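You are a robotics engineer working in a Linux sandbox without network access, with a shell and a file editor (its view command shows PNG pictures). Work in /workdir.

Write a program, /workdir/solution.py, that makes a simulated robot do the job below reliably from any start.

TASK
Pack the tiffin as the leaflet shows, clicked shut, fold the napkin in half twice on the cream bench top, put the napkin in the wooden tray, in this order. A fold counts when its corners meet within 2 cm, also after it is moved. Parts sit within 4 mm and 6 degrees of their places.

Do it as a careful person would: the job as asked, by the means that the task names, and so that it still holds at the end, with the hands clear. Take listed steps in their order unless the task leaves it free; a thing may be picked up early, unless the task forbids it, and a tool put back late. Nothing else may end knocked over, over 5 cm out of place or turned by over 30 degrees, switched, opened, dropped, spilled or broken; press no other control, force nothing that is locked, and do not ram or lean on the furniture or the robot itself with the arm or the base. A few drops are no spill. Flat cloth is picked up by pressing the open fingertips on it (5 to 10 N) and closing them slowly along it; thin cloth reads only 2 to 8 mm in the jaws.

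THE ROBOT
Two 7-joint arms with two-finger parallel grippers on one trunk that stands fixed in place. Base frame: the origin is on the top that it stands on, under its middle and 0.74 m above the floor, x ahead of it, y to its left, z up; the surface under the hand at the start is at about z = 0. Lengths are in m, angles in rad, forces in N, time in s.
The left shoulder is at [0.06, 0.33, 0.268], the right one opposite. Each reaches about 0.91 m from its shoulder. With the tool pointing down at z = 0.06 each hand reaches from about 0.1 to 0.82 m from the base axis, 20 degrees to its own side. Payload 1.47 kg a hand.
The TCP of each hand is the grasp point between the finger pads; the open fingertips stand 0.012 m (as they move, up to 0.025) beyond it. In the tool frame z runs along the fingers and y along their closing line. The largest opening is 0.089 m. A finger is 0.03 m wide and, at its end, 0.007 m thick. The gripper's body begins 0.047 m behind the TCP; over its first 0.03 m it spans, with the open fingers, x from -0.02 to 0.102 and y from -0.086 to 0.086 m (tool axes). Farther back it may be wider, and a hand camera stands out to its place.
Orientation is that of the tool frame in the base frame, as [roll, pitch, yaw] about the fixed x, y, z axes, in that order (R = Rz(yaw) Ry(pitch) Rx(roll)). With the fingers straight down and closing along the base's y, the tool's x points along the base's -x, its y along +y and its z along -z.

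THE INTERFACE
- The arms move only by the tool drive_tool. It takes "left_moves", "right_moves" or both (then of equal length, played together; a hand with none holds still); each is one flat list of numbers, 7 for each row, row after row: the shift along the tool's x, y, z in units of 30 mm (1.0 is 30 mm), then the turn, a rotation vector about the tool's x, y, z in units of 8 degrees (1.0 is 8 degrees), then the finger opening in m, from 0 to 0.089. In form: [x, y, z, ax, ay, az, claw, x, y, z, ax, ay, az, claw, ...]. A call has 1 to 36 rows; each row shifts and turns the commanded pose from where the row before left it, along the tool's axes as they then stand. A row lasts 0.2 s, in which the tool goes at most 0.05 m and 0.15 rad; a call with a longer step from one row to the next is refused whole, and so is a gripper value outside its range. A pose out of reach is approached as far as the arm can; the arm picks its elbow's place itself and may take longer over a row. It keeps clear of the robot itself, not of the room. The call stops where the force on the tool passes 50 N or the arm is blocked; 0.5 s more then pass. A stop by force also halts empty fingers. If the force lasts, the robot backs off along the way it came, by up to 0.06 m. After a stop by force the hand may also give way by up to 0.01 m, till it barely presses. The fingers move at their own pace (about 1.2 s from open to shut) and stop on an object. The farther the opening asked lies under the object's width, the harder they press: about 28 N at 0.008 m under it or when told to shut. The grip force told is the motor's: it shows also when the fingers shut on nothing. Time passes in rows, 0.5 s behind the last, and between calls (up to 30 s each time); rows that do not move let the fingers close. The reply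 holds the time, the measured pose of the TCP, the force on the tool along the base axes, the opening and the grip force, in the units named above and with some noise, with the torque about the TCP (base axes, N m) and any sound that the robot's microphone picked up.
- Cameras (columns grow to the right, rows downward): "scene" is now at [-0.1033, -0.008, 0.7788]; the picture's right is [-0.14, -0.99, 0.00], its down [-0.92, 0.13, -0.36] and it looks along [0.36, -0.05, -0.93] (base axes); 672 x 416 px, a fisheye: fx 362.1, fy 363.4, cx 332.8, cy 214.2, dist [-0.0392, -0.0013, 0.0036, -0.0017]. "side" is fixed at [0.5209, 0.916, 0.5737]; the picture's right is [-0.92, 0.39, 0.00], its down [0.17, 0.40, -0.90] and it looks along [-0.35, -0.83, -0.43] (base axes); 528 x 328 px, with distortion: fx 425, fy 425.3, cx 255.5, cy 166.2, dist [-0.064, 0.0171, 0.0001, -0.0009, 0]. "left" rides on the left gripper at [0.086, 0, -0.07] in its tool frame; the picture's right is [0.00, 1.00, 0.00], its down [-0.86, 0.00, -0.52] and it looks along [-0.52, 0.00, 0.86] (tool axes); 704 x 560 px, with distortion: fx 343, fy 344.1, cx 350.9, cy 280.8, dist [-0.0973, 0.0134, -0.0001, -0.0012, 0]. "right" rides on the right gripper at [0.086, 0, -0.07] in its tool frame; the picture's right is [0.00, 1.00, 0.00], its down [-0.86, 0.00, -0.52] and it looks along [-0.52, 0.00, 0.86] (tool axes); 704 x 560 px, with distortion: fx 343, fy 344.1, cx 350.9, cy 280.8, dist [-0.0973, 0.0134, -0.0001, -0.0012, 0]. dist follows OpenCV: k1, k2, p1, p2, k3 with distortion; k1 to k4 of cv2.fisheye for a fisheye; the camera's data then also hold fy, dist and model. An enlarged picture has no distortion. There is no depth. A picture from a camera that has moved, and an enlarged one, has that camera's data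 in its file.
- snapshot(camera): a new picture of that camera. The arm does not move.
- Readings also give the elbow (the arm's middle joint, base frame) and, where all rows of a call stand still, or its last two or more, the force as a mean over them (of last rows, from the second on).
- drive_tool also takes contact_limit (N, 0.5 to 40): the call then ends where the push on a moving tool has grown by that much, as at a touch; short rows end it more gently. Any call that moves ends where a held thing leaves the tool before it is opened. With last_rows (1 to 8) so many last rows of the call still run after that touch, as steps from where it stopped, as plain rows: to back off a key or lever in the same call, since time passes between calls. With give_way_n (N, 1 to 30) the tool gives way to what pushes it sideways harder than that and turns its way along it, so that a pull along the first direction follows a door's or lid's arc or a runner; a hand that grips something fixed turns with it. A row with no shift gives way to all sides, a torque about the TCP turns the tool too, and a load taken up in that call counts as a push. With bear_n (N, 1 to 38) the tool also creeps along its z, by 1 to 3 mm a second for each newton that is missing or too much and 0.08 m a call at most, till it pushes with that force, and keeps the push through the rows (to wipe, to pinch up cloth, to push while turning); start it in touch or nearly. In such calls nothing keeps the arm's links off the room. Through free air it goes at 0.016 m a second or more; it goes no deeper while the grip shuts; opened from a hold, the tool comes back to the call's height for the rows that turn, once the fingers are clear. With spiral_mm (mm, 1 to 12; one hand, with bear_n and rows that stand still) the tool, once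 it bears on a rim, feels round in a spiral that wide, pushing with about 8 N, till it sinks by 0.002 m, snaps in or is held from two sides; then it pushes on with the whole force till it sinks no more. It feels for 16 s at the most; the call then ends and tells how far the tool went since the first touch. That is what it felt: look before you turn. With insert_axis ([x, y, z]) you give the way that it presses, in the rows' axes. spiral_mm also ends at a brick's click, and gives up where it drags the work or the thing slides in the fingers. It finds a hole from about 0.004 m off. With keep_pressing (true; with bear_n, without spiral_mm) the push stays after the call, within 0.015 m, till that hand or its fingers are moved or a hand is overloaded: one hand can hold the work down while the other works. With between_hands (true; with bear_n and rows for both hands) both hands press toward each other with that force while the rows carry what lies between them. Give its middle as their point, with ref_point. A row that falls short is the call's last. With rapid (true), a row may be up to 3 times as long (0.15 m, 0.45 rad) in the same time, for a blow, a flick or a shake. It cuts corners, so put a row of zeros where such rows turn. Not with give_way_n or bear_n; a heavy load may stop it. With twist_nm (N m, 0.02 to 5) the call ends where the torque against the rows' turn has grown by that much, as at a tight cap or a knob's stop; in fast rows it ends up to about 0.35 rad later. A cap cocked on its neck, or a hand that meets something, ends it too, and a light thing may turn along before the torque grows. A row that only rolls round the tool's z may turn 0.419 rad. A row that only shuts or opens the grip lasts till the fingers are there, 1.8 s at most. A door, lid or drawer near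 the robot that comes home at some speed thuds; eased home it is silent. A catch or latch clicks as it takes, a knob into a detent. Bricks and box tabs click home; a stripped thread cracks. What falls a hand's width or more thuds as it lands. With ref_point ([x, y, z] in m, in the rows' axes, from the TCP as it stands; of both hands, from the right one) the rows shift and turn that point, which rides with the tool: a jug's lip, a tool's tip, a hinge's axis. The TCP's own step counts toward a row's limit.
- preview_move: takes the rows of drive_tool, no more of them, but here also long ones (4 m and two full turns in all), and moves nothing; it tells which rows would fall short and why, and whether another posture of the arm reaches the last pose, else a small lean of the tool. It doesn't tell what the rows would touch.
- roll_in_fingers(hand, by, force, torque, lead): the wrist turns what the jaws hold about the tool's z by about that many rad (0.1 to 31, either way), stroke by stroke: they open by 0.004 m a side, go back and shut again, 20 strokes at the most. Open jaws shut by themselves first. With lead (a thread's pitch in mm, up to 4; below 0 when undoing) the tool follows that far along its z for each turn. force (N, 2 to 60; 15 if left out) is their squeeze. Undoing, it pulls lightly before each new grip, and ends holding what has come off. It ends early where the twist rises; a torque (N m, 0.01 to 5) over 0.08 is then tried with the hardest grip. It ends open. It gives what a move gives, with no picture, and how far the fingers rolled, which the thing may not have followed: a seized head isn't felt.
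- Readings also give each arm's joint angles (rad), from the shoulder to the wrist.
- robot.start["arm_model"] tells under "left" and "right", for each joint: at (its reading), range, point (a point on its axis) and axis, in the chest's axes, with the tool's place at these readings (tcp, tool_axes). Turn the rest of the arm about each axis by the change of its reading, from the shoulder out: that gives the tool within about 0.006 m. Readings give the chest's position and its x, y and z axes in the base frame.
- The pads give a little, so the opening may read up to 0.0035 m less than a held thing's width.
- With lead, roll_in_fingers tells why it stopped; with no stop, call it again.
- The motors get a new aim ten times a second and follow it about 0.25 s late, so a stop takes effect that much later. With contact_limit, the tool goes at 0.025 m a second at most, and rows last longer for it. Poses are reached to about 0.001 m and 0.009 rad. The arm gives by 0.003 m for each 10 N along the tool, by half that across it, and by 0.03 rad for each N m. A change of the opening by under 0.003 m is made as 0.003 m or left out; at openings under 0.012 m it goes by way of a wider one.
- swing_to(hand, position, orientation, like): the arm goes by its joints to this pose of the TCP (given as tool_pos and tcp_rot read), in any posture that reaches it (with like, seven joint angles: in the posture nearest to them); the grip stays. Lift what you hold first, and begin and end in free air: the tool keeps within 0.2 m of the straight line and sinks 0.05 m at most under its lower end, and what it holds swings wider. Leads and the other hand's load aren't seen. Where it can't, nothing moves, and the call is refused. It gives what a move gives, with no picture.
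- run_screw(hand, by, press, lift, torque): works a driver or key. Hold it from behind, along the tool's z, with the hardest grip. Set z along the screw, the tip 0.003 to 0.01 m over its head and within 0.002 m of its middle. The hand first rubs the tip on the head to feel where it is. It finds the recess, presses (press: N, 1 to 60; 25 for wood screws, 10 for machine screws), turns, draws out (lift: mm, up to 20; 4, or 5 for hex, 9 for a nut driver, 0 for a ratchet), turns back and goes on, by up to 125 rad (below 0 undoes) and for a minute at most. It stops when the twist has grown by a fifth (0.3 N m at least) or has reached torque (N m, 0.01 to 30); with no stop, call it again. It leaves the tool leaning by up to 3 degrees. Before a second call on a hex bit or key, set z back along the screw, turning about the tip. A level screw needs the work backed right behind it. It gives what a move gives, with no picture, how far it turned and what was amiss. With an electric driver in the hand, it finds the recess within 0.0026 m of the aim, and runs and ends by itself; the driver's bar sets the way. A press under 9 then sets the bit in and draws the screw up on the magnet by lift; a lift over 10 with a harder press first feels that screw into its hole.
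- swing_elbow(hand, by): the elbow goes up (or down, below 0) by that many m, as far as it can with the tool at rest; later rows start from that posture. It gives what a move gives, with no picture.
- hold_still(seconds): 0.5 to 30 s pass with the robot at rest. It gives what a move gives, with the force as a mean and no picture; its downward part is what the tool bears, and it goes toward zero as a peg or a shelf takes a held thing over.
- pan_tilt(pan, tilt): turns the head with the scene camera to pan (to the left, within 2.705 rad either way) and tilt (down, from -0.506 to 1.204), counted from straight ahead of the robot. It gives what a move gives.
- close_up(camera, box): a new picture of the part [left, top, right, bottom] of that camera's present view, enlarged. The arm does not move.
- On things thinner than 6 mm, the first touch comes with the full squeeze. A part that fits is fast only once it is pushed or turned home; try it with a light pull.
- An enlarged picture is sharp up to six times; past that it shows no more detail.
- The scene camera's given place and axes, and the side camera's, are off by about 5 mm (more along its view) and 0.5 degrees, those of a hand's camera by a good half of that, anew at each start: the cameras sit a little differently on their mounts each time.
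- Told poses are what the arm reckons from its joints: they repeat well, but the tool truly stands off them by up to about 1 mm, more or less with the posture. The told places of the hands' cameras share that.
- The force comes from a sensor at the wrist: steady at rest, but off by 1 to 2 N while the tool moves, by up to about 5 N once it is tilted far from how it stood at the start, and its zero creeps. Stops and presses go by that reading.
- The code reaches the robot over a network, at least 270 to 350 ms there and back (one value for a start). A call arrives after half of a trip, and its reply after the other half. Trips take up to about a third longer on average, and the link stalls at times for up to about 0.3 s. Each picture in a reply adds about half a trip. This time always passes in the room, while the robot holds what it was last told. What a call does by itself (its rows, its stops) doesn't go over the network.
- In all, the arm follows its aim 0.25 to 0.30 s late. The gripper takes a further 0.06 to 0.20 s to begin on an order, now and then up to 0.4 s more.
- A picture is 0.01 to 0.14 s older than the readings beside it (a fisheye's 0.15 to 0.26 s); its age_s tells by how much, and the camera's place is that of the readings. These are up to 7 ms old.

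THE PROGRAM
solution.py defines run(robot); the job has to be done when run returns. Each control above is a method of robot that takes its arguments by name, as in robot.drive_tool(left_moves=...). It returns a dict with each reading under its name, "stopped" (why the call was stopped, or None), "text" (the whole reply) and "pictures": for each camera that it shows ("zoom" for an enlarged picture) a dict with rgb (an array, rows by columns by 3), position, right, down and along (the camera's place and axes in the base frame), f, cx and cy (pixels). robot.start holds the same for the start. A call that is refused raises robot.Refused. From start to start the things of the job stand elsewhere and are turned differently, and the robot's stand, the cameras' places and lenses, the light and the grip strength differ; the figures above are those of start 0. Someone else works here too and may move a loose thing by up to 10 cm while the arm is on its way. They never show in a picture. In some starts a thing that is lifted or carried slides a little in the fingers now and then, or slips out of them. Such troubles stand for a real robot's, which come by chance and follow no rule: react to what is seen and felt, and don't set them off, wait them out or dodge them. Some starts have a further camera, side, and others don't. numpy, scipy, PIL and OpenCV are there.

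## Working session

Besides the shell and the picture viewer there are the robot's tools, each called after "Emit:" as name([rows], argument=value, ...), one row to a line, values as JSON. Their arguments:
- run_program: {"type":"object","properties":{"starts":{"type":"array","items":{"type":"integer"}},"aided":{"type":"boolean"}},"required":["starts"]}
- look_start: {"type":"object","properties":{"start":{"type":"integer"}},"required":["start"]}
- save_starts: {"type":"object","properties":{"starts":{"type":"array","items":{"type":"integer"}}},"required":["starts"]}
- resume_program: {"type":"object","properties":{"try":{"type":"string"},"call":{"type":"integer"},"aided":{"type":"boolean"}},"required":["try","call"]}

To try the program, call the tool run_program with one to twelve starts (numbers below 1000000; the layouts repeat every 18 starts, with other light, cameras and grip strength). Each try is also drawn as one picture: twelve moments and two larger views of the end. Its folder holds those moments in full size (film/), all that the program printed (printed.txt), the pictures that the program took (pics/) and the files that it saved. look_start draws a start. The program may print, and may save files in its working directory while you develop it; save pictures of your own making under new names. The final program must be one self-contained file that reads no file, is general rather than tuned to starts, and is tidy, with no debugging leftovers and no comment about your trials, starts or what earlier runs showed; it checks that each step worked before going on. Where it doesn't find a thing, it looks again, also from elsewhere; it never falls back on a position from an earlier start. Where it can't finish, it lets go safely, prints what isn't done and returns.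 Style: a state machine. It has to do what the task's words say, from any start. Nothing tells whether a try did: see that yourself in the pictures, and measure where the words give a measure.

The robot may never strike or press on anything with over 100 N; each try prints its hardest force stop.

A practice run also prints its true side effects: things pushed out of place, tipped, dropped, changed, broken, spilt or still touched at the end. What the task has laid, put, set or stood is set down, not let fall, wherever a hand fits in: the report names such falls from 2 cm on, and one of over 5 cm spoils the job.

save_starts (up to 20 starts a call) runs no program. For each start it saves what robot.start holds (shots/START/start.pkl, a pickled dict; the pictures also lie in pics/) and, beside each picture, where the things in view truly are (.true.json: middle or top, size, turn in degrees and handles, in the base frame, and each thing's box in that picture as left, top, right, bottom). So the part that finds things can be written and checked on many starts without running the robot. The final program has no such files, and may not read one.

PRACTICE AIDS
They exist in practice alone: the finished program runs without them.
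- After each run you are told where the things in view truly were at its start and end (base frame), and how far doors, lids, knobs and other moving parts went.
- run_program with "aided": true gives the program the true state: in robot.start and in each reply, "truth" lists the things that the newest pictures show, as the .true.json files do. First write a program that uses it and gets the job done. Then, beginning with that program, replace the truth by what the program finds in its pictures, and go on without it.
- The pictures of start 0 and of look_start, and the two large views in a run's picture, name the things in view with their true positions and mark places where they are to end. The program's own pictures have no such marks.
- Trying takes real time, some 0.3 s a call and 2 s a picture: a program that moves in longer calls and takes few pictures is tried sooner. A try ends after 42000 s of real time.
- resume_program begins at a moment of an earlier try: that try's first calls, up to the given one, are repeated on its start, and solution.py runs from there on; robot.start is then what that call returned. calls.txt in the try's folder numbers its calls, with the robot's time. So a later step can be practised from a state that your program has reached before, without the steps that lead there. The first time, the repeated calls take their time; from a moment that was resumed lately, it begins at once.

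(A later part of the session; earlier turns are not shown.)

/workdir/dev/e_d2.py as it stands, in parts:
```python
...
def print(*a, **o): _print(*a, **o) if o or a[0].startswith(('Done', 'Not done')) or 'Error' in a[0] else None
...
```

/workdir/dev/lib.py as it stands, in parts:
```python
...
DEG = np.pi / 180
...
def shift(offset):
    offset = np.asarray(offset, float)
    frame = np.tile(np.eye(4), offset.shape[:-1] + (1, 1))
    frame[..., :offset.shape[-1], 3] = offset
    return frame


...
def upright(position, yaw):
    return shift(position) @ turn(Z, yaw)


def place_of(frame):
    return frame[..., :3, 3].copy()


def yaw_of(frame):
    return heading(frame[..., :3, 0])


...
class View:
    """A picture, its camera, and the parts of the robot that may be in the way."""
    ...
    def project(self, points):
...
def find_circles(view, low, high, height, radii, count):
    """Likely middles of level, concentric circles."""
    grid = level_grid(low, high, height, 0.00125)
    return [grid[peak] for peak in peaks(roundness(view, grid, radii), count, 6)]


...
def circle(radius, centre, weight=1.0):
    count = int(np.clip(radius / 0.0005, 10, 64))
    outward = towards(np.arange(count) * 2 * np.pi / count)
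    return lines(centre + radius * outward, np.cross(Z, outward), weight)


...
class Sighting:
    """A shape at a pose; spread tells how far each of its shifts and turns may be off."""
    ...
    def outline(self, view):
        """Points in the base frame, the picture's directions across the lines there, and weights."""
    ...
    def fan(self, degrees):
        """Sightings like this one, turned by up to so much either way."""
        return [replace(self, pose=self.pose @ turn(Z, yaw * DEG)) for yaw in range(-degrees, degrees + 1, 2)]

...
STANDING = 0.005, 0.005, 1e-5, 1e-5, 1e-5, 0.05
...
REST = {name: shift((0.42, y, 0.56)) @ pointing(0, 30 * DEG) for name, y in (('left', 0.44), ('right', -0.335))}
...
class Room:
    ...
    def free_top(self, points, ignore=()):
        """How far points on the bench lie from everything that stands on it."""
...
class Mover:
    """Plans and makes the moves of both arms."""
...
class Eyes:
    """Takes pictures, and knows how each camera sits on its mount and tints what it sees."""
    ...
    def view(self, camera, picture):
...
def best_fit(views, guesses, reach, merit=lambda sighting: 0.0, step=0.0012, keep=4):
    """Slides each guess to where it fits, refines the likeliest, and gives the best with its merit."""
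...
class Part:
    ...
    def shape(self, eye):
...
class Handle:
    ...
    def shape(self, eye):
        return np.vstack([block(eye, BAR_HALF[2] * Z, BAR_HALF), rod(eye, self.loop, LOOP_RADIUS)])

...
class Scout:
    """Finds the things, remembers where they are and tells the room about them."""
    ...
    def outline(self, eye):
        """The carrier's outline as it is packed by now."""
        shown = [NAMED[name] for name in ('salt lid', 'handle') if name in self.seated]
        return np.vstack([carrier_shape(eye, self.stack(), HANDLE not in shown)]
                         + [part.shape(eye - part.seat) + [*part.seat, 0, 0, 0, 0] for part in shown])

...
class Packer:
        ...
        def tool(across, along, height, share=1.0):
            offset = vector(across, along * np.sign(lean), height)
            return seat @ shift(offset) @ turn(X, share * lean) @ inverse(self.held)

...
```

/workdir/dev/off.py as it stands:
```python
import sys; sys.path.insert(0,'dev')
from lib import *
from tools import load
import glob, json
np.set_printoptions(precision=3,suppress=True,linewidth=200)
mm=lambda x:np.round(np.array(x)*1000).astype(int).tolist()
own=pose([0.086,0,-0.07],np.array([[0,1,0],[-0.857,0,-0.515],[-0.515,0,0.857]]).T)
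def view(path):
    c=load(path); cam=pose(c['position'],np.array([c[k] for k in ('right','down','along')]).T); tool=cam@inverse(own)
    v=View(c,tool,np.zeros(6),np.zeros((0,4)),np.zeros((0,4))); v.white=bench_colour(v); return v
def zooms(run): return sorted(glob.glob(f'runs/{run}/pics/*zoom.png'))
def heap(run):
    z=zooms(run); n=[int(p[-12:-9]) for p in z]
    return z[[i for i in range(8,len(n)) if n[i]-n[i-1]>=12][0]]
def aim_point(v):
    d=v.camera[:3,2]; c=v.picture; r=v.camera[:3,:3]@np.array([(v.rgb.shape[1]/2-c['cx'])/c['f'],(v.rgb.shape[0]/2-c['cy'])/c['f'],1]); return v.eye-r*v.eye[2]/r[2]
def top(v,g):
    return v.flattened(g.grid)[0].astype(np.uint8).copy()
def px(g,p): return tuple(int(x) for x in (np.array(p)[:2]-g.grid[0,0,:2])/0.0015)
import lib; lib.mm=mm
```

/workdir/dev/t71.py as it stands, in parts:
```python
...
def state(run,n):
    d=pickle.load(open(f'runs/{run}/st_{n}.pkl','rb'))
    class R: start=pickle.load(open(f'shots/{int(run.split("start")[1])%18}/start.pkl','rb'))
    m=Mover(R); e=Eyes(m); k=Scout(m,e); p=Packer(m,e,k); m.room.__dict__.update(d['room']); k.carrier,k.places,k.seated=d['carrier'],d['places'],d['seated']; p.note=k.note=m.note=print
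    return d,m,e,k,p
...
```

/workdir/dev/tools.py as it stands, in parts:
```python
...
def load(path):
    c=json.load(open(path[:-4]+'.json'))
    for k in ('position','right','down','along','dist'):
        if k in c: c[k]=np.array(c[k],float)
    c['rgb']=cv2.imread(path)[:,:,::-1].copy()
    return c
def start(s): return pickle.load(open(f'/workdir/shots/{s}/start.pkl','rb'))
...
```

Emit:
run_program(starts=[162,163,164,165,166,167,169,171,172,174,176,179], aided=true)

```text
start 162: the program ran to its end; ended at 12 s after 7 calls; force stops 0; side effects: none; picture: runs/135_start162/film.png
truly, at the start (base frame, m): tiffin carrier middle [0.337, -0.1, 0.077], turned -47.0 degrees; yellow tin middle [0.459, 0.267, 0.029], turned -85.0 degrees; green tin middle [0.467, 0.115, 0.029], turned -90.0 degrees; red tin middle [0.35, 0.235, 0.029], turned -90.0 degrees; pickle pot middle [0.26, 0.272, 0.022], turned -90.0 degrees; steel cover middle [0.35, 0.115, 0.022], turned -90.0 degrees; tiffin spoon middle [0.209, 0.27, 0.066], turned -90.0 degrees; salt pot middle [0.26, 0.208, 0.027], turned -90.0 degrees; pickle lid middle [0.26, 0.145, 0.016], turned 90.0 degrees; carrying handle middle [0.113, 0.155, 0.007], turned -118.0 degrees; salt lid middle [0.26, 0.077, 0.016], turned 90.0 degrees; napkin middle [0.356, -0.279, 0.014], its own corners [[0.338, -0.331, 0.001], [0.257, -0.278, 0.03], [0.316, -0.133, 0.001], [0.498, -0.3, 0.0]], 40% lying open; cream bench top top [0.332, -0.175, 0.0], turned 90.0 degrees; napkin tray top [0.311, -0.555, 0.005], turned -101.0 degrees; leaflet middle [0.589, -0.278, 0.133], turned -95.0 degrees; yellow chopping board middle [0.352, 0.175, 0.023], turned -90.0 degrees
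truly, at the end (base frame, m): tiffin carrier middle [0.337, -0.1, 0.077], turned -47.0 degrees; yellow tin middle [0.459, 0.267, 0.029], turned -85.0 degrees; green tin middle [0.467, 0.115, 0.029], turned -90.0 degrees; red tin middle [0.35, 0.235, 0.029], turned -90.0 degrees; pickle pot middle [0.26, 0.272, 0.022], turned -90.0 degrees; steel cover middle [0.35, 0.115, 0.022], turned -90.0 degrees; tiffin spoon middle [0.209, 0.27, 0.066], turned -90.0 degrees; salt pot middle [0.26, 0.208, 0.027], turned -90.0 degrees; pickle lid middle [0.26, 0.145, 0.016], turned 90.0 degrees; carrying handle middle [0.113, 0.155, 0.007], turned -118.0 degrees; salt lid middle [0.26, 0.077, 0.016], turned 90.0 degrees; napkin middle [0.356, -0.279, 0.014], its own corners [[0.338, -0.331, 0.001], [0.257, -0.278, 0.03], [0.316, -0.133, 0.001], [0.498, -0.3, 0.0]], 40% lying open; cream bench top top [0.332, -0.175, 0.0], turned 90.0 degrees; napkin tray top [0.311, -0.555, 0.005], turned -101.0 degrees
Not done: packing the tiffin, folding the napkin, putting the napkin in the tray

start 163: the program ran to its end; ended at 1203 s after 566 calls; force stops 0; side effects: none; picture: runs/135_start163/film.png
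truly, at the start (base frame, m): tiffin carrier middle [0.271, 0.029, 0.077], turned -91.0 degrees; yellow tin middle [0.462, 0.327, 0.029], turned -92.0 degrees; green tin middle [0.457, 0.207, 0.029], turned -92.0 degrees; red tin middle [0.345, 0.332, 0.029], turned -92.0 degrees; pickle pot middle [0.256, 0.372, 0.022], turned -92.0 degrees; steel cover middle [0.336, 0.185, 0.022], turned 90.0 degrees; tiffin spoon middle [0.205, 0.372, 0.066], turned -92.0 degrees; salt pot middle [0.254, 0.308, 0.027], turned -92.0 degrees; pickle lid middle [0.251, 0.246, 0.016], turned 88.0 degrees; carrying handle middle [0.156, 0.197, 0.014], turned 128.0 degrees; salt lid middle [0.249, 0.178, 0.016], turned 88.0 degrees; napkin middle [0.356, -0.179, 0.014], its own corners [[0.338, -0.231, 0.001], [0.256, -0.178, 0.03], [0.315, -0.033, 0.001], [0.506, -0.215, 0.003]], 41% lying open; cream bench top top [0.332, -0.075, 0.0], turned 90.0 degrees; napkin tray top [0.317, -0.454, 0.005], turned -84.0 degrees; leaflet middle [0.603, -0.175, 0.133], turned -87.0 degrees; yellow chopping board middle [0.344, 0.272, 0.023], turned -92.0 degrees
truly, at the end (base frame, m): tiffin carrier middle [0.407, 0.33, 0.086], turned 178.0 degrees; yellow tin middle [0.417, 0.307, 0.034], turned 178.0 degrees; green tin middle [0.418, 0.307, 0.07], turned 167.0 degrees; red tin middle [0.418, 0.308, 0.106], turned 176.0 degrees; pickle pot middle [0.417, 0.307, 0.103], turned 168.0 degrees; steel cover middle [0.417, 0.308, 0.135], turned 12.0 degrees; tiffin spoon middle [0.184, 0.32, 0.007], turned 124.0 degrees; salt pot middle [0.419, 0.386, 0.031], turned 26.0 degrees; pickle lid middle [0.417, 0.307, 0.112], turned -7.0 degrees; carrying handle middle [0.417, 0.308, 0.173], turned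 -2.0 degrees; salt lid middle [0.419, 0.386, 0.046], turned 36.0 degrees; napkin middle [0.356, -0.179, 0.014], its own corners [[0.338, -0.231, 0.001], [0.256, -0.178, 0.03], [0.315, -0.033, 0.001], [0.506, -0.215, 0.003]], 41% lying open; cream bench top top [0.332, -0.075, 0.0], turned 90.0 degrees; napkin tray top [0.317, -0.454, 0.005], turned -84.0 degrees
Not done: packing the tiffin, folding the napkin, putting the napkin in the tray

start 164: the program ran to its end; ended at 1340 s after 661 calls; force stops 0; side effects: none; picture: runs/135_start164/film.png
truly, at the start (base frame, m): tiffin carrier middle [0.328, 0.181, 0.077], turned -31.0 degrees; yellow tin middle [0.467, 0.535, 0.029], turned -90.0 degrees; green tin middle [0.467, 0.415, 0.029], turned -90.0 degrees; red tin middle [0.35, 0.535, 0.029], turned -90.0 degrees; pickle pot middle [0.26, 0.572, 0.022], turned -90.0 degrees; steel cover middle [0.35, 0.415, 0.022], turned -90.0 degrees; tiffin spoon middle [0.209, 0.57, 0.066], turned -90.0 degrees; salt pot middle [0.26, 0.508, 0.027], turned -90.0 degrees; pickle lid middle [0.26, 0.445, 0.016], turned 90.0 degrees; carrying handle middle [0.17, 0.498, 0.015], turned 160.0 degrees; salt lid middle [0.26, 0.377, 0.016], turned 90.0 degrees; napkin middle [0.355, 0.018, 0.015], its own corners [[0.338, -0.031, 0.001], [0.257, 0.022, 0.03], [0.317, 0.166, 0.009], [0.483, -0.006, 0.001]], 41% lying open; cream bench top top [0.332, 0.125, 0.0], turned 90.0 degrees; napkin tray top [0.319, -0.227, 0.005], turned -88.0 degrees; leaflet middle [0.598, 0.008, 0.133], turned -87.0 degrees; wooden tray middle [0.319, -0.227, 0.011], turned -88.0 degrees
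truly, at the end (base frame, m): tiffin carrier middle [0.415, 0.536, 0.086], turned 179.0 degrees; yellow tin middle [0.424, 0.514, 0.034], turned 118.0 degrees; green tin middle [0.424, 0.515, 0.07], turned 119.0 degrees; red tin middle [0.424, 0.514, 0.106], turned 119.0 degrees; pickle pot middle [0.415, 0.519, 0.103], turned 127.0 degrees; steel cover middle [0.425, 0.515, 0.135], turned 120.0 degrees; tiffin spoon middle [0.272, 0.516, 0.014], turned 20.0 degrees; salt pot middle [0.426, 0.591, 0.031], turned 122.0 degrees; pickle lid middle [0.415, 0.519, 0.112], turned -54.0 degrees; carrying handle middle [0.425, 0.514, 0.173], turned -1.0 degrees; salt lid middle [0.426, 0.591, 0.046], turned -137.0 degrees; napkin middle [0.355, 0.019, 0.015], its own corners [[0.338, -0.031, 0.001], [0.257, 0.022, 0.03], [0.317, 0.167, 0.001], [0.483, -0.007, 0.001]], 41% lying open; cream bench top top [0.332, 0.125, 0.0], turned 90.0 degrees; napkin tray top [0.319, -0.227, 0.005], turned -88.0 degrees
Not done: packing the tiffin, folding the napkin, putting the napkin in the tray

start 165: the program ran to its end; ended at 1211 s after 509 calls; force stops 0; side effects: none; picture: runs/135_start165/film.png
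truly, at the start (base frame, m): tiffin carrier middle [0.334, 0.198, 0.077], turned -71.0 degrees; yellow tin middle [0.467, 0.535, 0.029], turned -90.0 degrees; green tin middle [0.467, 0.415, 0.029], turned -90.0 degrees; red tin middle [0.35, 0.535, 0.029], turned -90.0 degrees; pickle pot middle [0.26, 0.572, 0.022], turned -90.0 degrees; steel cover middle [0.35, 0.415, 0.022], turned -90.0 degrees; tiffin spoon middle [0.209, 0.57, 0.066], turned -90.0 degrees; salt pot middle [0.26, 0.508, 0.027], turned -90.0 degrees; pickle lid middle [0.26, 0.445, 0.016], turned 90.0 degrees; carrying handle middle [0.138, 0.514, 0.007], turned -94.0 degrees; salt lid middle [0.26, 0.377, 0.016], turned 90.0 degrees; napkin middle [0.355, 0.02, 0.015], its own corners [[0.338, -0.031, 0.001], [0.256, 0.022, 0.03], [0.313, 0.161, 0.019], [0.499, -0.002, 0.0]], 39% lying open; cream bench top top [0.332, 0.125, 0.0], turned 90.0 degrees; napkin tray top [0.329, -0.225, 0.005], turned -90.0 degrees; leaflet middle [0.591, 0.012, 0.133], turned -92.0 degrees; wooden tray middle [0.329, -0.225, 0.011], turned -90.0 degrees
truly, at the end (base frame, m): tiffin carrier middle [0.338, 0.245, 0.077], turned -69.0 degrees; yellow tin middle [0.35, 0.259, 0.027], turned -116.0 degrees; green tin middle [0.352, 0.262, 0.063], turned -116.0 degrees; red tin middle [0.244, 0.3, 0.02], turned -167.0 degrees; pickle pot middle [0.23, 0.314, 0.017], turned 147.0 degrees; steel cover middle [0.35, 0.415, 0.022], turned -90.0 degrees; tiffin spoon middle [0.209, 0.57, 0.066], turned -90.0 degrees; salt pot middle [0.283, 0.235, 0.022], turned -90.0 degrees; pickle lid middle [0.355, 0.265, 0.07], turned 95.0 degrees; carrying handle middle [0.138, 0.514, 0.007], turned -94.0 degrees; salt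 lid middle [0.283, 0.235, 0.037], turned -1.0 degrees; napkin middle [0.355, 0.021, 0.014], its own corners [[0.338, -0.031, 0.001], [0.256, 0.022, 0.03], [0.311, 0.164, 0.001], [0.499, -0.002, 0.0]], 40% lying open; cream bench top top [0.332, 0.125, 0.0], turned 90.0 degrees; napkin tray top [0.329, -0.225, 0.005], turned -90.0 degrees
Not done: packing the tiffin, folding the napkin, putting the napkin in the tray

start 166: the program ran to its end; ended at 1725 s after 637 calls; force stops 0; side effects: none; picture: runs/135_start166/film.png
truly, at the start (base frame, m): tiffin carrier middle [0.328, 0.012, 0.077], turned 55.0 degrees; yellow tin middle [0.467, 0.335, 0.029], turned -90.0 degrees; green tin middle [0.467, 0.215, 0.029], turned -90.0 degrees; red tin middle [0.35, 0.335, 0.029], turned -90.0 degrees; pickle pot middle [0.26, 0.372, 0.022], turned -90.0 degrees; steel cover middle [0.35, 0.215, 0.022], turned -90.0 degrees; tiffin spoon middle [0.209, 0.37, 0.066], turned -90.0 degrees; salt pot middle [0.26, 0.308, 0.027], turned -90.0 degrees; pickle lid middle [0.26, 0.245, 0.016], turned 90.0 degrees; carrying handle middle [0.113, 0.197, 0.007], turned -28.0 degrees; salt lid middle [0.26, 0.177, 0.016], turned 90.0 degrees; napkin middle [0.356, -0.179, 0.015], its own corners [[0.338, -0.231, 0.001], [0.256, -0.178, 0.03], [0.315, -0.034, 0.006], [0.497, -0.199, 0.0]], 40% lying open; cream bench top top [0.332, -0.075, 0.0], turned 90.0 degrees; napkin tray top [0.312, -0.454, 0.005], turned -92.0 degrees; leaflet middle [0.592, -0.15, 0.133], turned -95.0 degrees; yellow chopping board middle [0.352, 0.275, 0.023], turned -90.0 degrees
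truly, at the end (base frame, m): tiffin carrier middle [0.316, 0.04, 0.077], turned 71.0 degrees; yellow tin middle [0.294, 0.038, 0.025], turned -94.0 degrees; green tin middle [0.293, 0.037, 0.061], turned -96.0 degrees; red tin middle [0.293, 0.036, 0.097], turned -92.0 degrees; pickle pot middle [0.291, 0.035, 0.094], turned -103.0 degrees; steel cover middle [0.35, 0.215, 0.022], turned -90.0 degrees; tiffin spoon middle [0.209, 0.37, 0.066], turned -90.0 degrees; salt pot middle [0.367, 0.011, 0.022], turned -94.0 degrees; pickle lid middle [0.26, 0.245, 0.016], turned 90.0 degrees; carrying handle middle [0.113, 0.197, 0.007], turned -28.0 degrees; salt lid middle [0.326, 0.143, 0.013], turned 73.0 degrees; napkin middle [0.356, -0.179, 0.014], its own corners [[0.338, -0.231, 0.001], [0.256, -0.178, 0.03], [0.313, -0.035, 0.001], [0.497, -0.199, 0.0]], 40% lying open; cream bench top top [0.332, -0.075, 0.0], turned 90.0 degrees; napkin tray top [0.312, -0.454, 0.005], turned -92.0 degrees
Not done: packing the tiffin, folding the napkin, putting the napkin in the tray

start 167: the program ran to its end; ended at 1255 s after 602 calls; force stops 0; side effects: none; picture: runs/135_start167/film.png
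truly, at the start (base frame, m): tiffin carrier middle [0.271, 0.188, 0.077], turned -104.0 degrees; yellow tin middle [0.459, 0.515, 0.029], turned -94.0 degrees; green tin middle [0.451, 0.395, 0.029], turned -94.0 degrees; red tin middle [0.343, 0.523, 0.029], turned -94.0 degrees; pickle pot middle [0.255, 0.566, 0.022], turned -94.0 degrees; steel cover middle [0.334, 0.403, 0.022], turned -94.0 degrees; tiffin spoon middle [0.204, 0.568, 0.066], turned -94.0 degrees; salt pot middle [0.251, 0.502, 0.027], turned -94.0 degrees; pickle lid middle [0.246, 0.44, 0.016], turned 86.0 degrees; carrying handle middle [0.153, 0.507, 0.014], turned 143.0 degrees; salt lid middle [0.242, 0.372, 0.016], turned 86.0 degrees; napkin middle [0.356, 0.021, 0.014], its own corners [[0.338, -0.031, 0.001], [0.256, 0.022, 0.03], [0.314, 0.165, 0.01], [0.506, -0.016, 0.003]], 42% lying open; cream bench top top [0.332, 0.125, 0.0], turned 90.0 degrees; napkin tray top [0.326, -0.224, 0.005], turned -88.0 degrees; leaflet middle [0.615, 0.078, 0.133], turned -91.0 degrees; wooden tray middle [0.326, -0.224, 0.011], turned -88.0 degrees
truly, at the end (base frame, m): tiffin carrier middle [0.401, 0.52, 0.086], turned 176.0 degrees; yellow tin middle [0.409, 0.496, 0.034], turned 127.0 degrees; green tin middle [0.409, 0.498, 0.07], turned 127.0 degrees; red tin middle [0.409, 0.5, 0.106], turned 148.0 degrees; pickle pot middle [0.412, 0.492, 0.102], turned 124.0 degrees; steel cover middle [0.409, 0.501, 0.135], turned 122.0 degrees; tiffin spoon middle [0.339, 0.457, 0.014], turned 34.0 degrees; salt pot middle [0.416, 0.572, 0.036], turned 140.0 degrees; pickle lid middle [0.412, 0.492, 0.112], turned -107.0 degrees; carrying handle middle [0.41, 0.497, 0.173], turned -4.0 degrees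; salt lid middle [0.414, 0.578, 0.049], turned -122.0 degrees; napkin middle [0.358, 0.022, 0.014], its own corners [[0.338, -0.031, 0.001], [0.257, 0.022, 0.03], [0.332, 0.177, 0.001], [0.506, -0.016, 0.003]], 42% lying open; cream bench top top [0.332, 0.125, 0.0], turned 90.0 degrees; napkin tray top [0.326, -0.224, 0.005], turned -88.0 degrees
Not done: packing the tiffin, folding the napkin, putting the napkin in the tray

start 169: the program ran to its end; ended at 2451 s after 923 calls; force stops 1, the hardest at 50 N; side effects: none; picture: runs/135_start169/film.png
truly, at the start (base frame, m): tiffin carrier middle [0.37, 0.217, 0.077], turned 174.0 degrees; yellow tin middle [0.467, 0.535, 0.029], turned -90.0 degrees; green tin middle [0.466, 0.392, 0.029], turned 170.0 degrees; red tin middle [0.35, 0.535, 0.029], turned -90.0 degrees; pickle pot middle [0.26, 0.572, 0.022], turned -90.0 degrees; steel cover middle [0.35, 0.415, 0.022], turned -90.0 degrees; tiffin spoon middle [0.209, 0.57, 0.066], turned -90.0 degrees; salt pot middle [0.26, 0.508, 0.027], turned -90.0 degrees; pickle lid middle [0.26, 0.445, 0.016], turned 90.0 degrees; carrying handle middle [0.105, 0.463, 0.007], turned -61.0 degrees; salt lid middle [0.236, 0.345, 0.014], turned 68.0 degrees; napkin middle [0.356, 0.021, 0.014], its own corners [[0.338, -0.031, 0.001], [0.256, 0.022, 0.03], [0.315, 0.167, 0.002], [0.502, -0.007, 0.0]], 41% lying open; cream bench top top [0.332, 0.125, 0.0], turned 90.0 degrees; napkin tray top [0.332, -0.259, 0.005], turned -90.0 degrees; leaflet middle [0.598, 0.064, 0.133], turned -93.0 degrees; red tape gun middle [0.241, 0.939, 0.029], turned 10.0 degrees
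truly, at the end (base frame, m): tiffin carrier middle [0.409, 0.53, 0.086], turned 180.0 degrees; yellow tin middle [0.422, 0.509, 0.034], turned -91.0 degrees; green tin middle [0.421, 0.509, 0.07], turned 174.0 degrees; red tin middle [0.422, 0.509, 0.106], turned -73.0 degrees; pickle pot middle [0.421, 0.497, 0.102], turned -88.0 degrees; steel cover middle [0.421, 0.509, 0.135], turned -89.0 degrees; tiffin spoon middle [0.21, 0.054, 0.005], turned 38.0 degrees; salt pot middle [0.42, 0.586, 0.031], turned 109.0 degrees; pickle lid middle [0.421, 0.497, 0.112], turned 46.0 degrees; carrying handle middle [0.42, 0.508, 0.173], turned 0.0 degrees; salt lid middle [0.42, 0.586, 0.046], turned -175.0 degrees; napkin middle [0.354, 0.02, 0.014], its own corners [[0.338, -0.031, 0.001], [0.254, 0.016, 0.021], [0.3, 0.159, 0.001], [0.502, -0.007, 0.0]], 42% lying open; cream bench top top [0.332, 0.125, 0.0], turned 90.0 degrees; napkin tray top [0.332, -0.259, 0.005], turned -90.0 degrees
Not done: packing the tiffin, folding the napkin, putting the napkin in the tray

start 171: the program ran to its end; ended at 966 s after 493 calls; force stops 0; side effects: none; picture: runs/135_start171/film.png
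truly, at the start (base frame, m): tiffin carrier middle [0.364, 0.214, 0.077], turned -26.0 degrees; yellow tin middle [0.469, 0.535, 0.029], turned -92.0 degrees; green tin middle [0.466, 0.415, 0.029], turned -92.0 degrees; red tin middle [0.341, 0.537, 0.029], turned 170.0 degrees; pickle pot middle [0.264, 0.578, 0.022], turned -92.0 degrees; steel cover middle [0.347, 0.408, 0.022], turned -96.0 degrees; tiffin spoon middle [0.213, 0.578, 0.066], turned -92.0 degrees; salt pot middle [0.262, 0.514, 0.027], turned -92.0 degrees; pickle lid middle [0.249, 0.455, 0.016], turned -157.0 degrees; carrying handle middle [0.094, 0.494, 0.007], turned -125.0 degrees; salt lid middle [0.257, 0.383, 0.016], turned 88.0 degrees; napkin middle [0.355, 0.021, 0.014], its own corners [[0.338, -0.031, 0.001], [0.256, 0.022, 0.03], [0.311, 0.161, 0.015], [0.498, 0.0, 0.0]], 40% lying open; cream bench top top [0.332, 0.125, 0.0], turned 90.0 degrees; napkin tray top [0.308, -0.254, 0.005], turned -102.0 degrees; leaflet middle [0.586, 0.005, 0.133], turned -89.0 degrees; red tape gun middle [0.241, 0.939, 0.029], turned 10.0 degrees
truly, at the end (base frame, m): tiffin carrier middle [0.346, 0.229, 0.077], turned -37.0 degrees; yellow tin middle [0.35, 0.254, 0.025], turned -84.0 degrees; green tin middle [0.351, 0.253, 0.061], turned -99.0 degrees; red tin middle [0.35, 0.254, 0.097], turned 176.0 degrees; pickle pot middle [0.349, 0.253, 0.094], turned -83.0 degrees; steel cover middle [0.351, 0.254, 0.126], turned -103.0 degrees; tiffin spoon middle [0.213, 0.578, 0.066], turned -92.0 degrees; salt pot middle [0.304, 0.192, 0.022], turned -175.0 degrees; pickle lid middle [0.349, 0.253, 0.103], turned -165.0 degrees; carrying handle middle [0.112, 0.484, 0.007], turned -125.0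 degrees; salt lid middle [0.304, 0.192, 0.037], turned 22.0 degrees; napkin middle [0.355, 0.021, 0.014], its own corners [[0.338, -0.031, 0.001], [0.256, 0.022, 0.03], [0.31, 0.164, 0.001], [0.498, 0.0, 0.0]], 40% lying open; cream bench top top [0.332, 0.125, 0.0], turned 90.0 degrees; napkin tray top [0.308, -0.254, 0.005], turned -102.0 degrees
Not done: packing the tiffin, folding the napkin, putting the napkin in the tray

start 172: the program ran to its end; ended at 1195 s after 588 calls; force stops 0; side effects: none; picture: runs/135_start172/film.png
truly, at the start (base frame, m): tiffin carrier middle [0.357, 0.014, 0.077], turned -10.0 degrees; yellow tin middle [0.46, 0.382, 0.029], turned 92.0 degrees; green tin middle [0.449, 0.24, 0.029], turned 91.0 degrees; red tin middle [0.348, 0.334, 0.029], turned -89.0 degrees; pickle pot middle [0.258, 0.37, 0.022], turned -89.0 degrees; steel cover middle [0.349, 0.214, 0.022], turned -89.0 degrees; tiffin spoon middle [0.207, 0.368, 0.066], turned -89.0 degrees; salt pot middle [0.258, 0.306, 0.027], turned -89.0 degrees; pickle lid middle [0.259, 0.243, 0.016], turned 91.0 degrees; carrying handle middle [0.129, 0.197, 0.007], turned 31.0 degrees; salt lid middle [0.217, 0.157, 0.016], turned -63.0 degrees; napkin middle [0.356, -0.18, 0.014], its own corners [[0.338, -0.231, 0.001], [0.256, -0.178, 0.03], [0.312, -0.037, 0.012], [0.507, -0.213, 0.0]], 41% lying open; cream bench top top [0.332, -0.075, 0.0], turned 90.0 degrees; napkin tray top [0.308, -0.428, 0.005], turned -84.0 degrees; yellow chopping board middle [0.351, 0.274, 0.023], turned -89.0 degrees; leaflet middle [0.599, -0.186, 0.133], turned -89.0 degrees
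truly, at the end (base frame, m): tiffin carrier middle [0.408, 0.335, 0.086], turned -179.0 degrees; yellow tin middle [0.419, 0.313, 0.034], turned -57.0 degrees; green tin middle [0.42, 0.313, 0.07], turned -57.0 degrees; red tin middle [0.422, 0.313, 0.106], turned 125.0 degrees; pickle pot middle [0.421, 0.312, 0.102], turned 125.0 degrees; steel cover middle [0.422, 0.313, 0.135], turned 126.0 degrees; tiffin spoon middle [0.222, 0.295, 0.014], turned -37.0 degrees; salt pot middle [0.419, 0.391, 0.031], turned 96.0 degrees; pickle lid middle [0.421, 0.312, 0.112], turned -71.0 degrees; carrying handle middle [0.419, 0.314, 0.173], turned -179.0 degrees; salt lid middle [0.419, 0.391, 0.046], turned 147.0 degrees; napkin middle [0.356, -0.179, 0.014], its own corners [[0.338, -0.231, 0.001], [0.256, -0.178, 0.03], [0.31, -0.036, 0.001], [0.507, -0.213, 0.0]], 41% lying open; cream bench top top [0.332, -0.075, 0.0], turned 90.0 degrees; napkin tray top [0.308, -0.428, 0.005], turned -84.0 degrees
Not done: packing the tiffin, folding the napkin, putting the napkin in the tray

start 174: the program ran to its end; ended at 1462 s after 678 calls; force stops 0; side effects: none; picture: runs/135_start174/film.png
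truly, at the start (base frame, m): tiffin carrier middle [0.382, 0.0, 0.077], turned 0.0 degrees; yellow tin middle [0.467, 0.335, 0.029], turned -90.0 degrees; green tin middle [0.467, 0.215, 0.029], turned -90.0 degrees; red tin middle [0.35, 0.335, 0.029], turned -90.0 degrees; pickle pot middle [0.266, 0.383, 0.022], turned 99.0 degrees; steel cover middle [0.35, 0.215, 0.022], turned -90.0 degrees; tiffin spoon middle [0.209, 0.37, 0.066], turned -90.0 degrees; salt pot middle [0.24, 0.308, 0.027], turned -13.0 degrees; pickle lid middle [0.26, 0.245, 0.016], turned 90.0 degrees; carrying handle middle [0.142, 0.204, 0.011], turned -7.0 degrees; salt lid middle [0.26, 0.177, 0.016], turned 90.0 degrees; napkin middle [0.356, -0.18, 0.014], its own corners [[0.338, -0.231, 0.001], [0.256, -0.178, 0.03], [0.315, -0.035, 0.001], [0.507, -0.215, 0.002]], 41% lying open; cream bench top top [0.332, -0.075, 0.0], turned 90.0 degrees; napkin tray top [0.326, -0.448, 0.005], turned -89.0 degrees; yellow chopping board middle [0.352, 0.275, 0.023], turned -90.0 degrees; leaflet middle [0.593, -0.118, 0.133], turned -84.0 degrees
truly, at the end (base frame, m): tiffin carrier middle [0.411, 0.336, 0.086], turned -180.0 degrees; yellow tin middle [0.42, 0.313, 0.034], turned 60.0 degrees; green tin middle [0.422, 0.314, 0.07], turned 61.0 degrees; red tin middle [0.423, 0.314, 0.106], turned 59.0 degrees; pickle pot middle [0.424, 0.314, 0.102], turned -124.0 degrees; steel cover middle [0.425, 0.314, 0.135], turned 60.0 degrees; tiffin spoon middle [0.402, 0.024, 0.005], turned -161.0 degrees; salt pot middle [0.421, 0.393, 0.031], turned 121.0 degrees; pickle lid middle [0.424, 0.314, 0.112], turned -136.0 degrees; carrying handle middle [0.422, 0.314, 0.173], turned 0.0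 degrees; salt lid middle [0.421, 0.393, 0.046], turned 150.0 degrees; napkin middle [0.359, -0.179, 0.014], its own corners [[0.338, -0.231, 0.001], [0.256, -0.178, 0.03], [0.334, -0.027, 0.001], [0.508, -0.217, 0.003]], 41% lying open; cream bench top top [0.332, -0.075, 0.0], turned 90.0 degrees; napkin tray top [0.326, -0.448, 0.005], turned -89.0 degrees
Not done: packing the tiffin, folding the napkin, putting the napkin in the tray

start 176: the program ran to its end; ended at 1869 s after 712 calls; force stops 0; side effects: none; picture: runs/135_start176/film.png
truly, at the start (base frame, m): tiffin carrier middle [0.315, 0.199, 0.077], turned -96.0 degrees; yellow tin middle [0.464, 0.562, 0.029], turned 66.0 degrees; green tin middle [0.46, 0.387, 0.029], turned 166.0 degrees; red tin middle [0.35, 0.535, 0.029], turned -90.0 degrees; pickle pot middle [0.26, 0.572, 0.022], turned -90.0 degrees; steel cover middle [0.35, 0.415, 0.022], turned -90.0 degrees; tiffin spoon middle [0.209, 0.57, 0.066], turned -90.0 degrees; salt pot middle [0.26, 0.508, 0.027], turned -90.0 degrees; pickle lid middle [0.26, 0.445, 0.016], turned 90.0 degrees; carrying handle middle [0.108, 0.533, 0.007], turned -109.0 degrees; salt lid middle [0.216, 0.36, 0.016], turned 80.0 degrees; napkin middle [0.356, 0.02, 0.015], its own corners [[0.337, -0.03, 0.001], [0.256, 0.022, 0.029], [0.32, 0.128, 0.048], [0.499, 0.001, 0.0]], 39% lying open; cream bench top top [0.332, 0.125, 0.0], turned 90.0 degrees; napkin tray top [0.308, -0.24, 0.005], turned -87.0 degrees; leaflet middle [0.591, 0.025, 0.133], turned -87.0 degrees; red tape gun middle [0.241, 0.939, 0.029], turned 10.0 degrees
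truly, at the end (base frame, m): tiffin carrier middle [0.31, 0.236, 0.077], turned -130.0 degrees; yellow tin middle [0.333, 0.229, 0.025], turned 71.0 degrees; green tin middle [0.334, 0.229, 0.061], turned 172.0 degrees; red tin middle [0.334, 0.23, 0.097], turned -85.0 degrees; pickle pot middle [0.334, 0.231, 0.094], turned -83.0 degrees; steel cover middle [0.35, 0.415, 0.022], turned -90.0 degrees; tiffin spoon middle [0.209, 0.57, 0.066], turned -90.0 degrees; salt pot middle [0.274, 0.281, 0.022], turned 110.0 degrees; pickle lid middle [0.349, 0.307, 0.007], turned 71.0 degrees; carrying handle middle [0.108, 0.533, 0.007], turned -109.0 degrees; salt lid middle [0.274, 0.281, 0.037], turned 40.0 degrees; napkin middle [0.356, 0.02, 0.014], its own corners [[0.337, -0.03, 0.001], [0.256, 0.022, 0.029], [0.308, 0.163, 0.001], [0.499, 0.001, 0.0]], 41% lying open; cream bench top top [0.332, 0.125, 0.0], turned 90.0 degrees; napkin tray top [0.308, -0.24, 0.005], turned -87.0 degrees
Not done: packing the tiffin, folding the napkin, putting the napkin in the tray

start 179: the program ran to its end; ended at 1338 s after 648 calls; force stops 0; side effects: none; picture: runs/135_start179/film.png
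truly, at the start (base frame, m): tiffin carrier middle [0.309, 0.25, 0.077], turned -102.0 degrees; yellow tin middle [0.417, 0.585, 0.029], turned -90.0 degrees; green tin middle [0.417, 0.465, 0.029], turned -90.0 degrees; red tin middle [0.307, 0.613, 0.029], turned 103.0 degrees; pickle pot middle [0.21, 0.622, 0.022], turned -90.0 degrees; steel cover middle [0.307, 0.505, 0.022], turned -91.0 degrees; tiffin spoon middle [0.159, 0.62, 0.066], turned -90.0 degrees; salt pot middle [0.206, 0.509, 0.027], turned -4.0 degrees; pickle lid middle [0.295, 0.403, 0.016], turned 152.0 degrees; carrying handle middle [0.098, 0.454, 0.012], turned -44.0 degrees; salt lid middle [0.21, 0.427, 0.016], turned 90.0 degrees; napkin middle [0.306, 0.07, 0.015], its own corners [[0.288, 0.019, 0.001], [0.206, 0.072, 0.03], [0.262, 0.203, 0.031], [0.458, 0.036, 0.003]], 39% lying open; cream bench top top [0.282, 0.175, 0.0], turned 90.0 degrees; napkin tray top [0.264, -0.183, 0.005], turned -85.0 degrees; leaflet middle [0.555, 0.062, 0.133], turned -91.0 degrees; red tape gun middle [0.191, 0.989, 0.029], turned 10.0 degrees
truly, at the end (base frame, m): tiffin carrier middle [0.368, 0.587, 0.086], turned 180.0 degrees; yellow tin middle [0.377, 0.563, 0.034], turned -119.0 degrees; green tin middle [0.378, 0.562, 0.07], turned -142.0 degrees; red tin middle [0.377, 0.563, 0.106], turned 44.0 degrees; pickle pot middle [0.382, 0.566, 0.103], turned -160.0 degrees; steel cover middle [0.378, 0.563, 0.135], turned -137.0 degrees; tiffin spoon middle [0.408, 0.219, 0.005], turned 87.0 degrees; salt pot middle [0.379, 0.644, 0.031], turned -124.0 degrees; pickle lid middle [0.382, 0.566, 0.112], turned 103.0 degrees; carrying handle middle [0.378, 0.565, 0.173], turned 0.0 degrees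; salt lid middle [0.379, 0.644, 0.046], turned 36.0 degrees; napkin middle [0.307, 0.07, 0.013], its own corners [[0.288, 0.019, 0.001], [0.206, 0.072, 0.03], [0.262, 0.213, 0.001], [0.46, 0.036, 0.003]], 42% lying open; cream bench top top [0.282, 0.175, 0.0], turned 90.0 degrees; napkin tray top [0.264, -0.183, 0.005], turned -85.0 degrees
Not done: packing the tiffin, folding the napkin, putting the napkin in the tray
```

```bash
cd /workdir; cat > dev/sb.sh <<'E'
#!/bin/bash
# sb.sh RUN : drops and setbacks in short
for d in /workdir/runs/$1_*; do echo "${d##*start}: $(grep -E 'DROP|SETBACK|STOPPED' $d/log.txt | sed -E 's/ row .* to (\[[^]]*\]) foot -?[0-9]+ tilt ([0-9]+).*/ \1 t\2/; s/SETBACK (pack )?//; s/the hands find no way to/noway/; s/ is no longer where it was/ moved/; s/ does not sit in its place/ unseated/; s/ is not to be seen/ unseen/; s/the fingers met something on the way to/met/; s/the //g; s/, /,/g; s/STOPPED.*left tool.*/SLIP/; s/^[0-9]+ //' | grep -v 'it slipped' | cut -c1-110 | uniq -c | sed -E 's/^ *1 //; s/^ *([0-9]+) /\1x /' | tr '\n' '|')"; done
E
chmod +x dev/sb.sh; dev/sb.sh 135; cat runs/135_start162/log.txt | head -8 | cut -c1-300
```

```text
162: 7x uncover camera cannot get there|
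163: DROP green tin [432,156,30] t3|DROP pickle pot [288,348,22] t0|DROP salt lid [212,99,7] t0|pickle lid moved|DROP cover [365,104,16] t4|DROP carrier [298,94,82] t4|park carrier unseen|DROP spoon [184,320,7] t93|noway move spoon|7x park noway move tiffin|
164: DROP green tin [463,394,29] t0|DROP salt pot [280,494,27] t0|salt pot unseated|DROP salt lid [264,360,16] t0|DROP cover [349,412,22] t0|DROP carrier [329,325,89] t4|park fingers did not get carrier|park carrier moved|park carrier unseen|park fingers did not get carrier|park carrier unseen|DROP spoon [281,518,14] t90|SLIP|2x fingers did not get spoon|SLIP|2x fingers did not get spoon|
165: DROP green tin [436,318,25] t8|DROP salt pot [297,485,27] t0|DROP pickle lid [260,436,16] t0|pickle lid unseated|pickle lid moved|pickle lid unseen|pickle lid moved|carrier unseen|met pickle lid|
166: DROP red tin [348,328,29] t0|DROP pickle pot [296,344,22] t0|DROP salt lid [326,143,13] t21|6x salt lid unseen|
167: DROP red tin [341,457,34] t7|DROP salt pot [284,481,27] t0|2x met salt lid|pickle lid moved|DROP pickle lid [245,382,16] t0|met handle|DROP handle [148,507,14] t96|DROP carrier [318,262,83] t5|DROP spoon [339,457,14] t90|noway move spoon|7x park noway move tiffin|
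169: DROP red tin [387,503,29] t0|DROP salt pot [254,363,27] t90|salt lid moved|DROP pickle lid [264,433,16] t0|DROP handle [157,451,10] t108|STOPPED 525 drive_tool stopped in row 8 (left hand): force on tool passed its limit at 50 N (readings are from|DROP carrier [390,316,86] t0|park fingers did not get carrier|DROP spoon [289,536,14] t90|spoon moved|SLIP|5x spoon unseen|
171: SLIP|DROP red tin [429,475,29] t0|DROP salt pot [303,447,27] t0|DROP pickle lid [261,428,16] t0|DROP handle [110,489,7] t99|SLIP|5x met handle|
172: DROP green tin [445,216,29] t0|DROP salt pot [207,208,27] t0|DROP pickle lid [259,242,16] t0|DROP handle [133,201,7] t99|DROP carrier [343,57,83] t4|DROP spoon [220,296,14] t90|6x fingers did not get spoon|
174: DROP green tin [460,195,29] t0|DROP pickle pot [452,239,22] t0|DROP salt lid [266,66,7] t0|DROP handle [189,203,16] t99|DROP carrier [419,108,82] t5|DROP spoon [220,307,14] t90|4x fingers did not get spoon|2x spoon moved|
176: DROP yellow tin [459,539,29] t0|red tin moved|DROP pickle pot [278,506,22] t0|2x arm cannot bring salt lid there|DROP pickle lid [349,307,7] t0|6x pickle lid unseen|
179: DROP red tin [419,537,29] t0|DROP pickle pot [218,566,22] t0|DROP salt lid [221,415,16] t0|DROP handle [97,457,11] t107|DROP carrier [337,455,97] t9|DROP spoon [267,532,14] t90|spoon moved|SLIP|fingers did not get spoon|3x met spoon|fingers did not get spoon|
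0 STATE survey call 0
10 survey [0.31, 0.84, 0.54]
10 carrier 0.24
10 STATE uncover call 7
10 SETBACK uncover the camera cannot get there
10 STATE uncover call 7
10 SETBACK uncover the camera cannot get there
10 STATE uncover call 7
```

```bash
cd /workdir && for d in runs/135_*; do echo -n "$(stat -c %y $d/st_0.pkl | cut -c12-16)-$(stat -c %y $d/log.txt | cut -c12-16) "; done; echo
cat > dev/t91.py <<'E'
from t71 import *
run=sys.argv[1]; d,m,e,k,p=state(run,7); ims=[]
for f in sorted(glob.glob(f'runs/{run}/pics/*.png'))[-3:]:
    c=load(f); v=View(c,np.eye(4),np.zeros(6),np.zeros((0,4)),np.zeros((0,4))); im=v.rgb.copy()
    for sh,fr in ((board_shape,m.room.board),(tray_shape,m.room.tray),(leaflet_shape,m.room.leaflet),(carrier_shape,k.carrier)):
        for q in v.project(Sighting(sh,fr).outline(v)[0]): cv2.circle(im,tuple(int(x) for x in q),1,(255,0,255),-1)
    ims.append(cv2.resize(im,None,fx=400/im.shape[0],fy=400/im.shape[0]))
print([(mm(place_of(f)),round(yaw_of(f)/DEG)) for f in (m.room.board,m.room.tray,m.room.leaflet,k.carrier)],d['whites'])
cv2.imwrite('v/a.png',np.hstack(ims[:2])[...,::-1])
E
python3 dev/t91.py 135_start162
```

```text
12:35-12:37 12:35-13:06 12:36-13:08 12:36-13:07 12:35-13:17 12:35-13:06 12:36-13:30 12:36-12:58 12:36-13:05 12:36-13:09 12:35-13:18 12:35-13:07 
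[([358, 176, 0], 0), ([307, -556, -1], -11), ([498, -269, -1], -5), ([399, -401, 0], -136)] {'left': array([152., 153., 151.]), 'right': array([144., 132., 124.]), 'scene': array([160., 147., 141.])}
```

View /workdir/v/a.png

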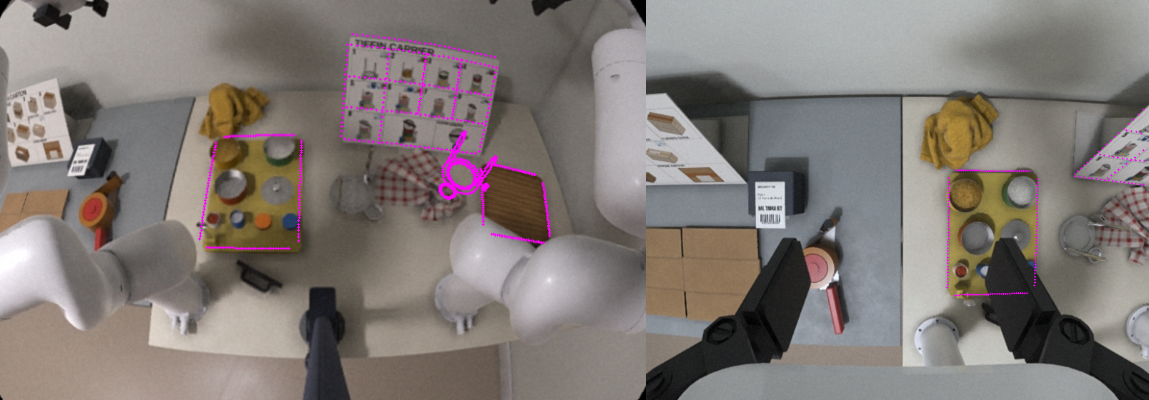

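```bash
cd /workdir && cat > dev/t92.py <<'E'
from t71 import *
from multiprocessing import Pool
import re
def survey_views(run):
    class R: start=pickle.load(open(f'shots/{int(run.split("start")[1])%18}/start.pkl','rb'))
    m=Mover(R); e=Eyes(m); k=Scout(m,e); k.note=m.note=lambda *a:None
    for arm in m.arms: arm.joints=m.resting[arm]; arm.pose=arm.aim=REST[arm.name]
    P=sorted(glob.glob(f'runs/{run}/pics/*.png'),key=lambda p:int(p.split('/')[-1].split('_')[0])); e.whites={}
    for n in ('left','right'):
        q=[p for p in P if p.endswith(f'/000_{n}.png')]
        if q: e.view(n,load(q[0]))
    P=[p for p in P if '/000_' not in p]; i=next(i for i,p in enumerate(P) if 'left' in p)
    return m,e,k,[e.view(n,load(p)) for n,p in zip(('scene','left','right'),P[i-1:i+2])]
if __name__=='__main__':
    run='135_start162'; m,e,k,views=survey_views(run); m.room.__dict__.update(state(run,7)[0]['room']); room=m.room
    low,high=(0.1, room.tray[1, 3]), (room.leaflet[0, 3], room.board[1, 3]); T=upright([.337,-.1,0],-47*DEG)@shift([-.011,.022,0]); print(mm(place_of(T)))
    for v in views:
        c=[x for x in find_circles(v,low,high,0.006,[0.058,0.045,0.0405],25) if room.free_top(x,['carrier'])>0.02]; print([mm(x[:2]) for x in c[:6]],len(c))
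        s,me=best_fit([v],Sighting(carrier_shape,T,STANDING).fan(4),0.012); print(mm(place_of(s.pose)),me)
    s,me=best_fit(views,Sighting(carrier_shape,T,STANDING).fan(4),0.012); print(mm(place_of(s.pose)),me)
E
python3 dev/t92.py
```

```text
[346, -77, 0]
[[424, -302], [315, -254], [396, -401], [355, -206], [419, -387], [416, -402]] 15
[332, -81, 0] 0.2920688162407468
[[349, -75], [348, -92], [434, -296], [450, -280], [349, -106], [438, -281]] 19
[350, -76, 0] 0.31390209462988894
[[410, -399], [429, -401], [351, -77], [438, -1], [363, -84], [431, -386]] 9
[351, -77, 0] 0.3171609035042951
[351, -76, 0] 0.24131056119928304
```

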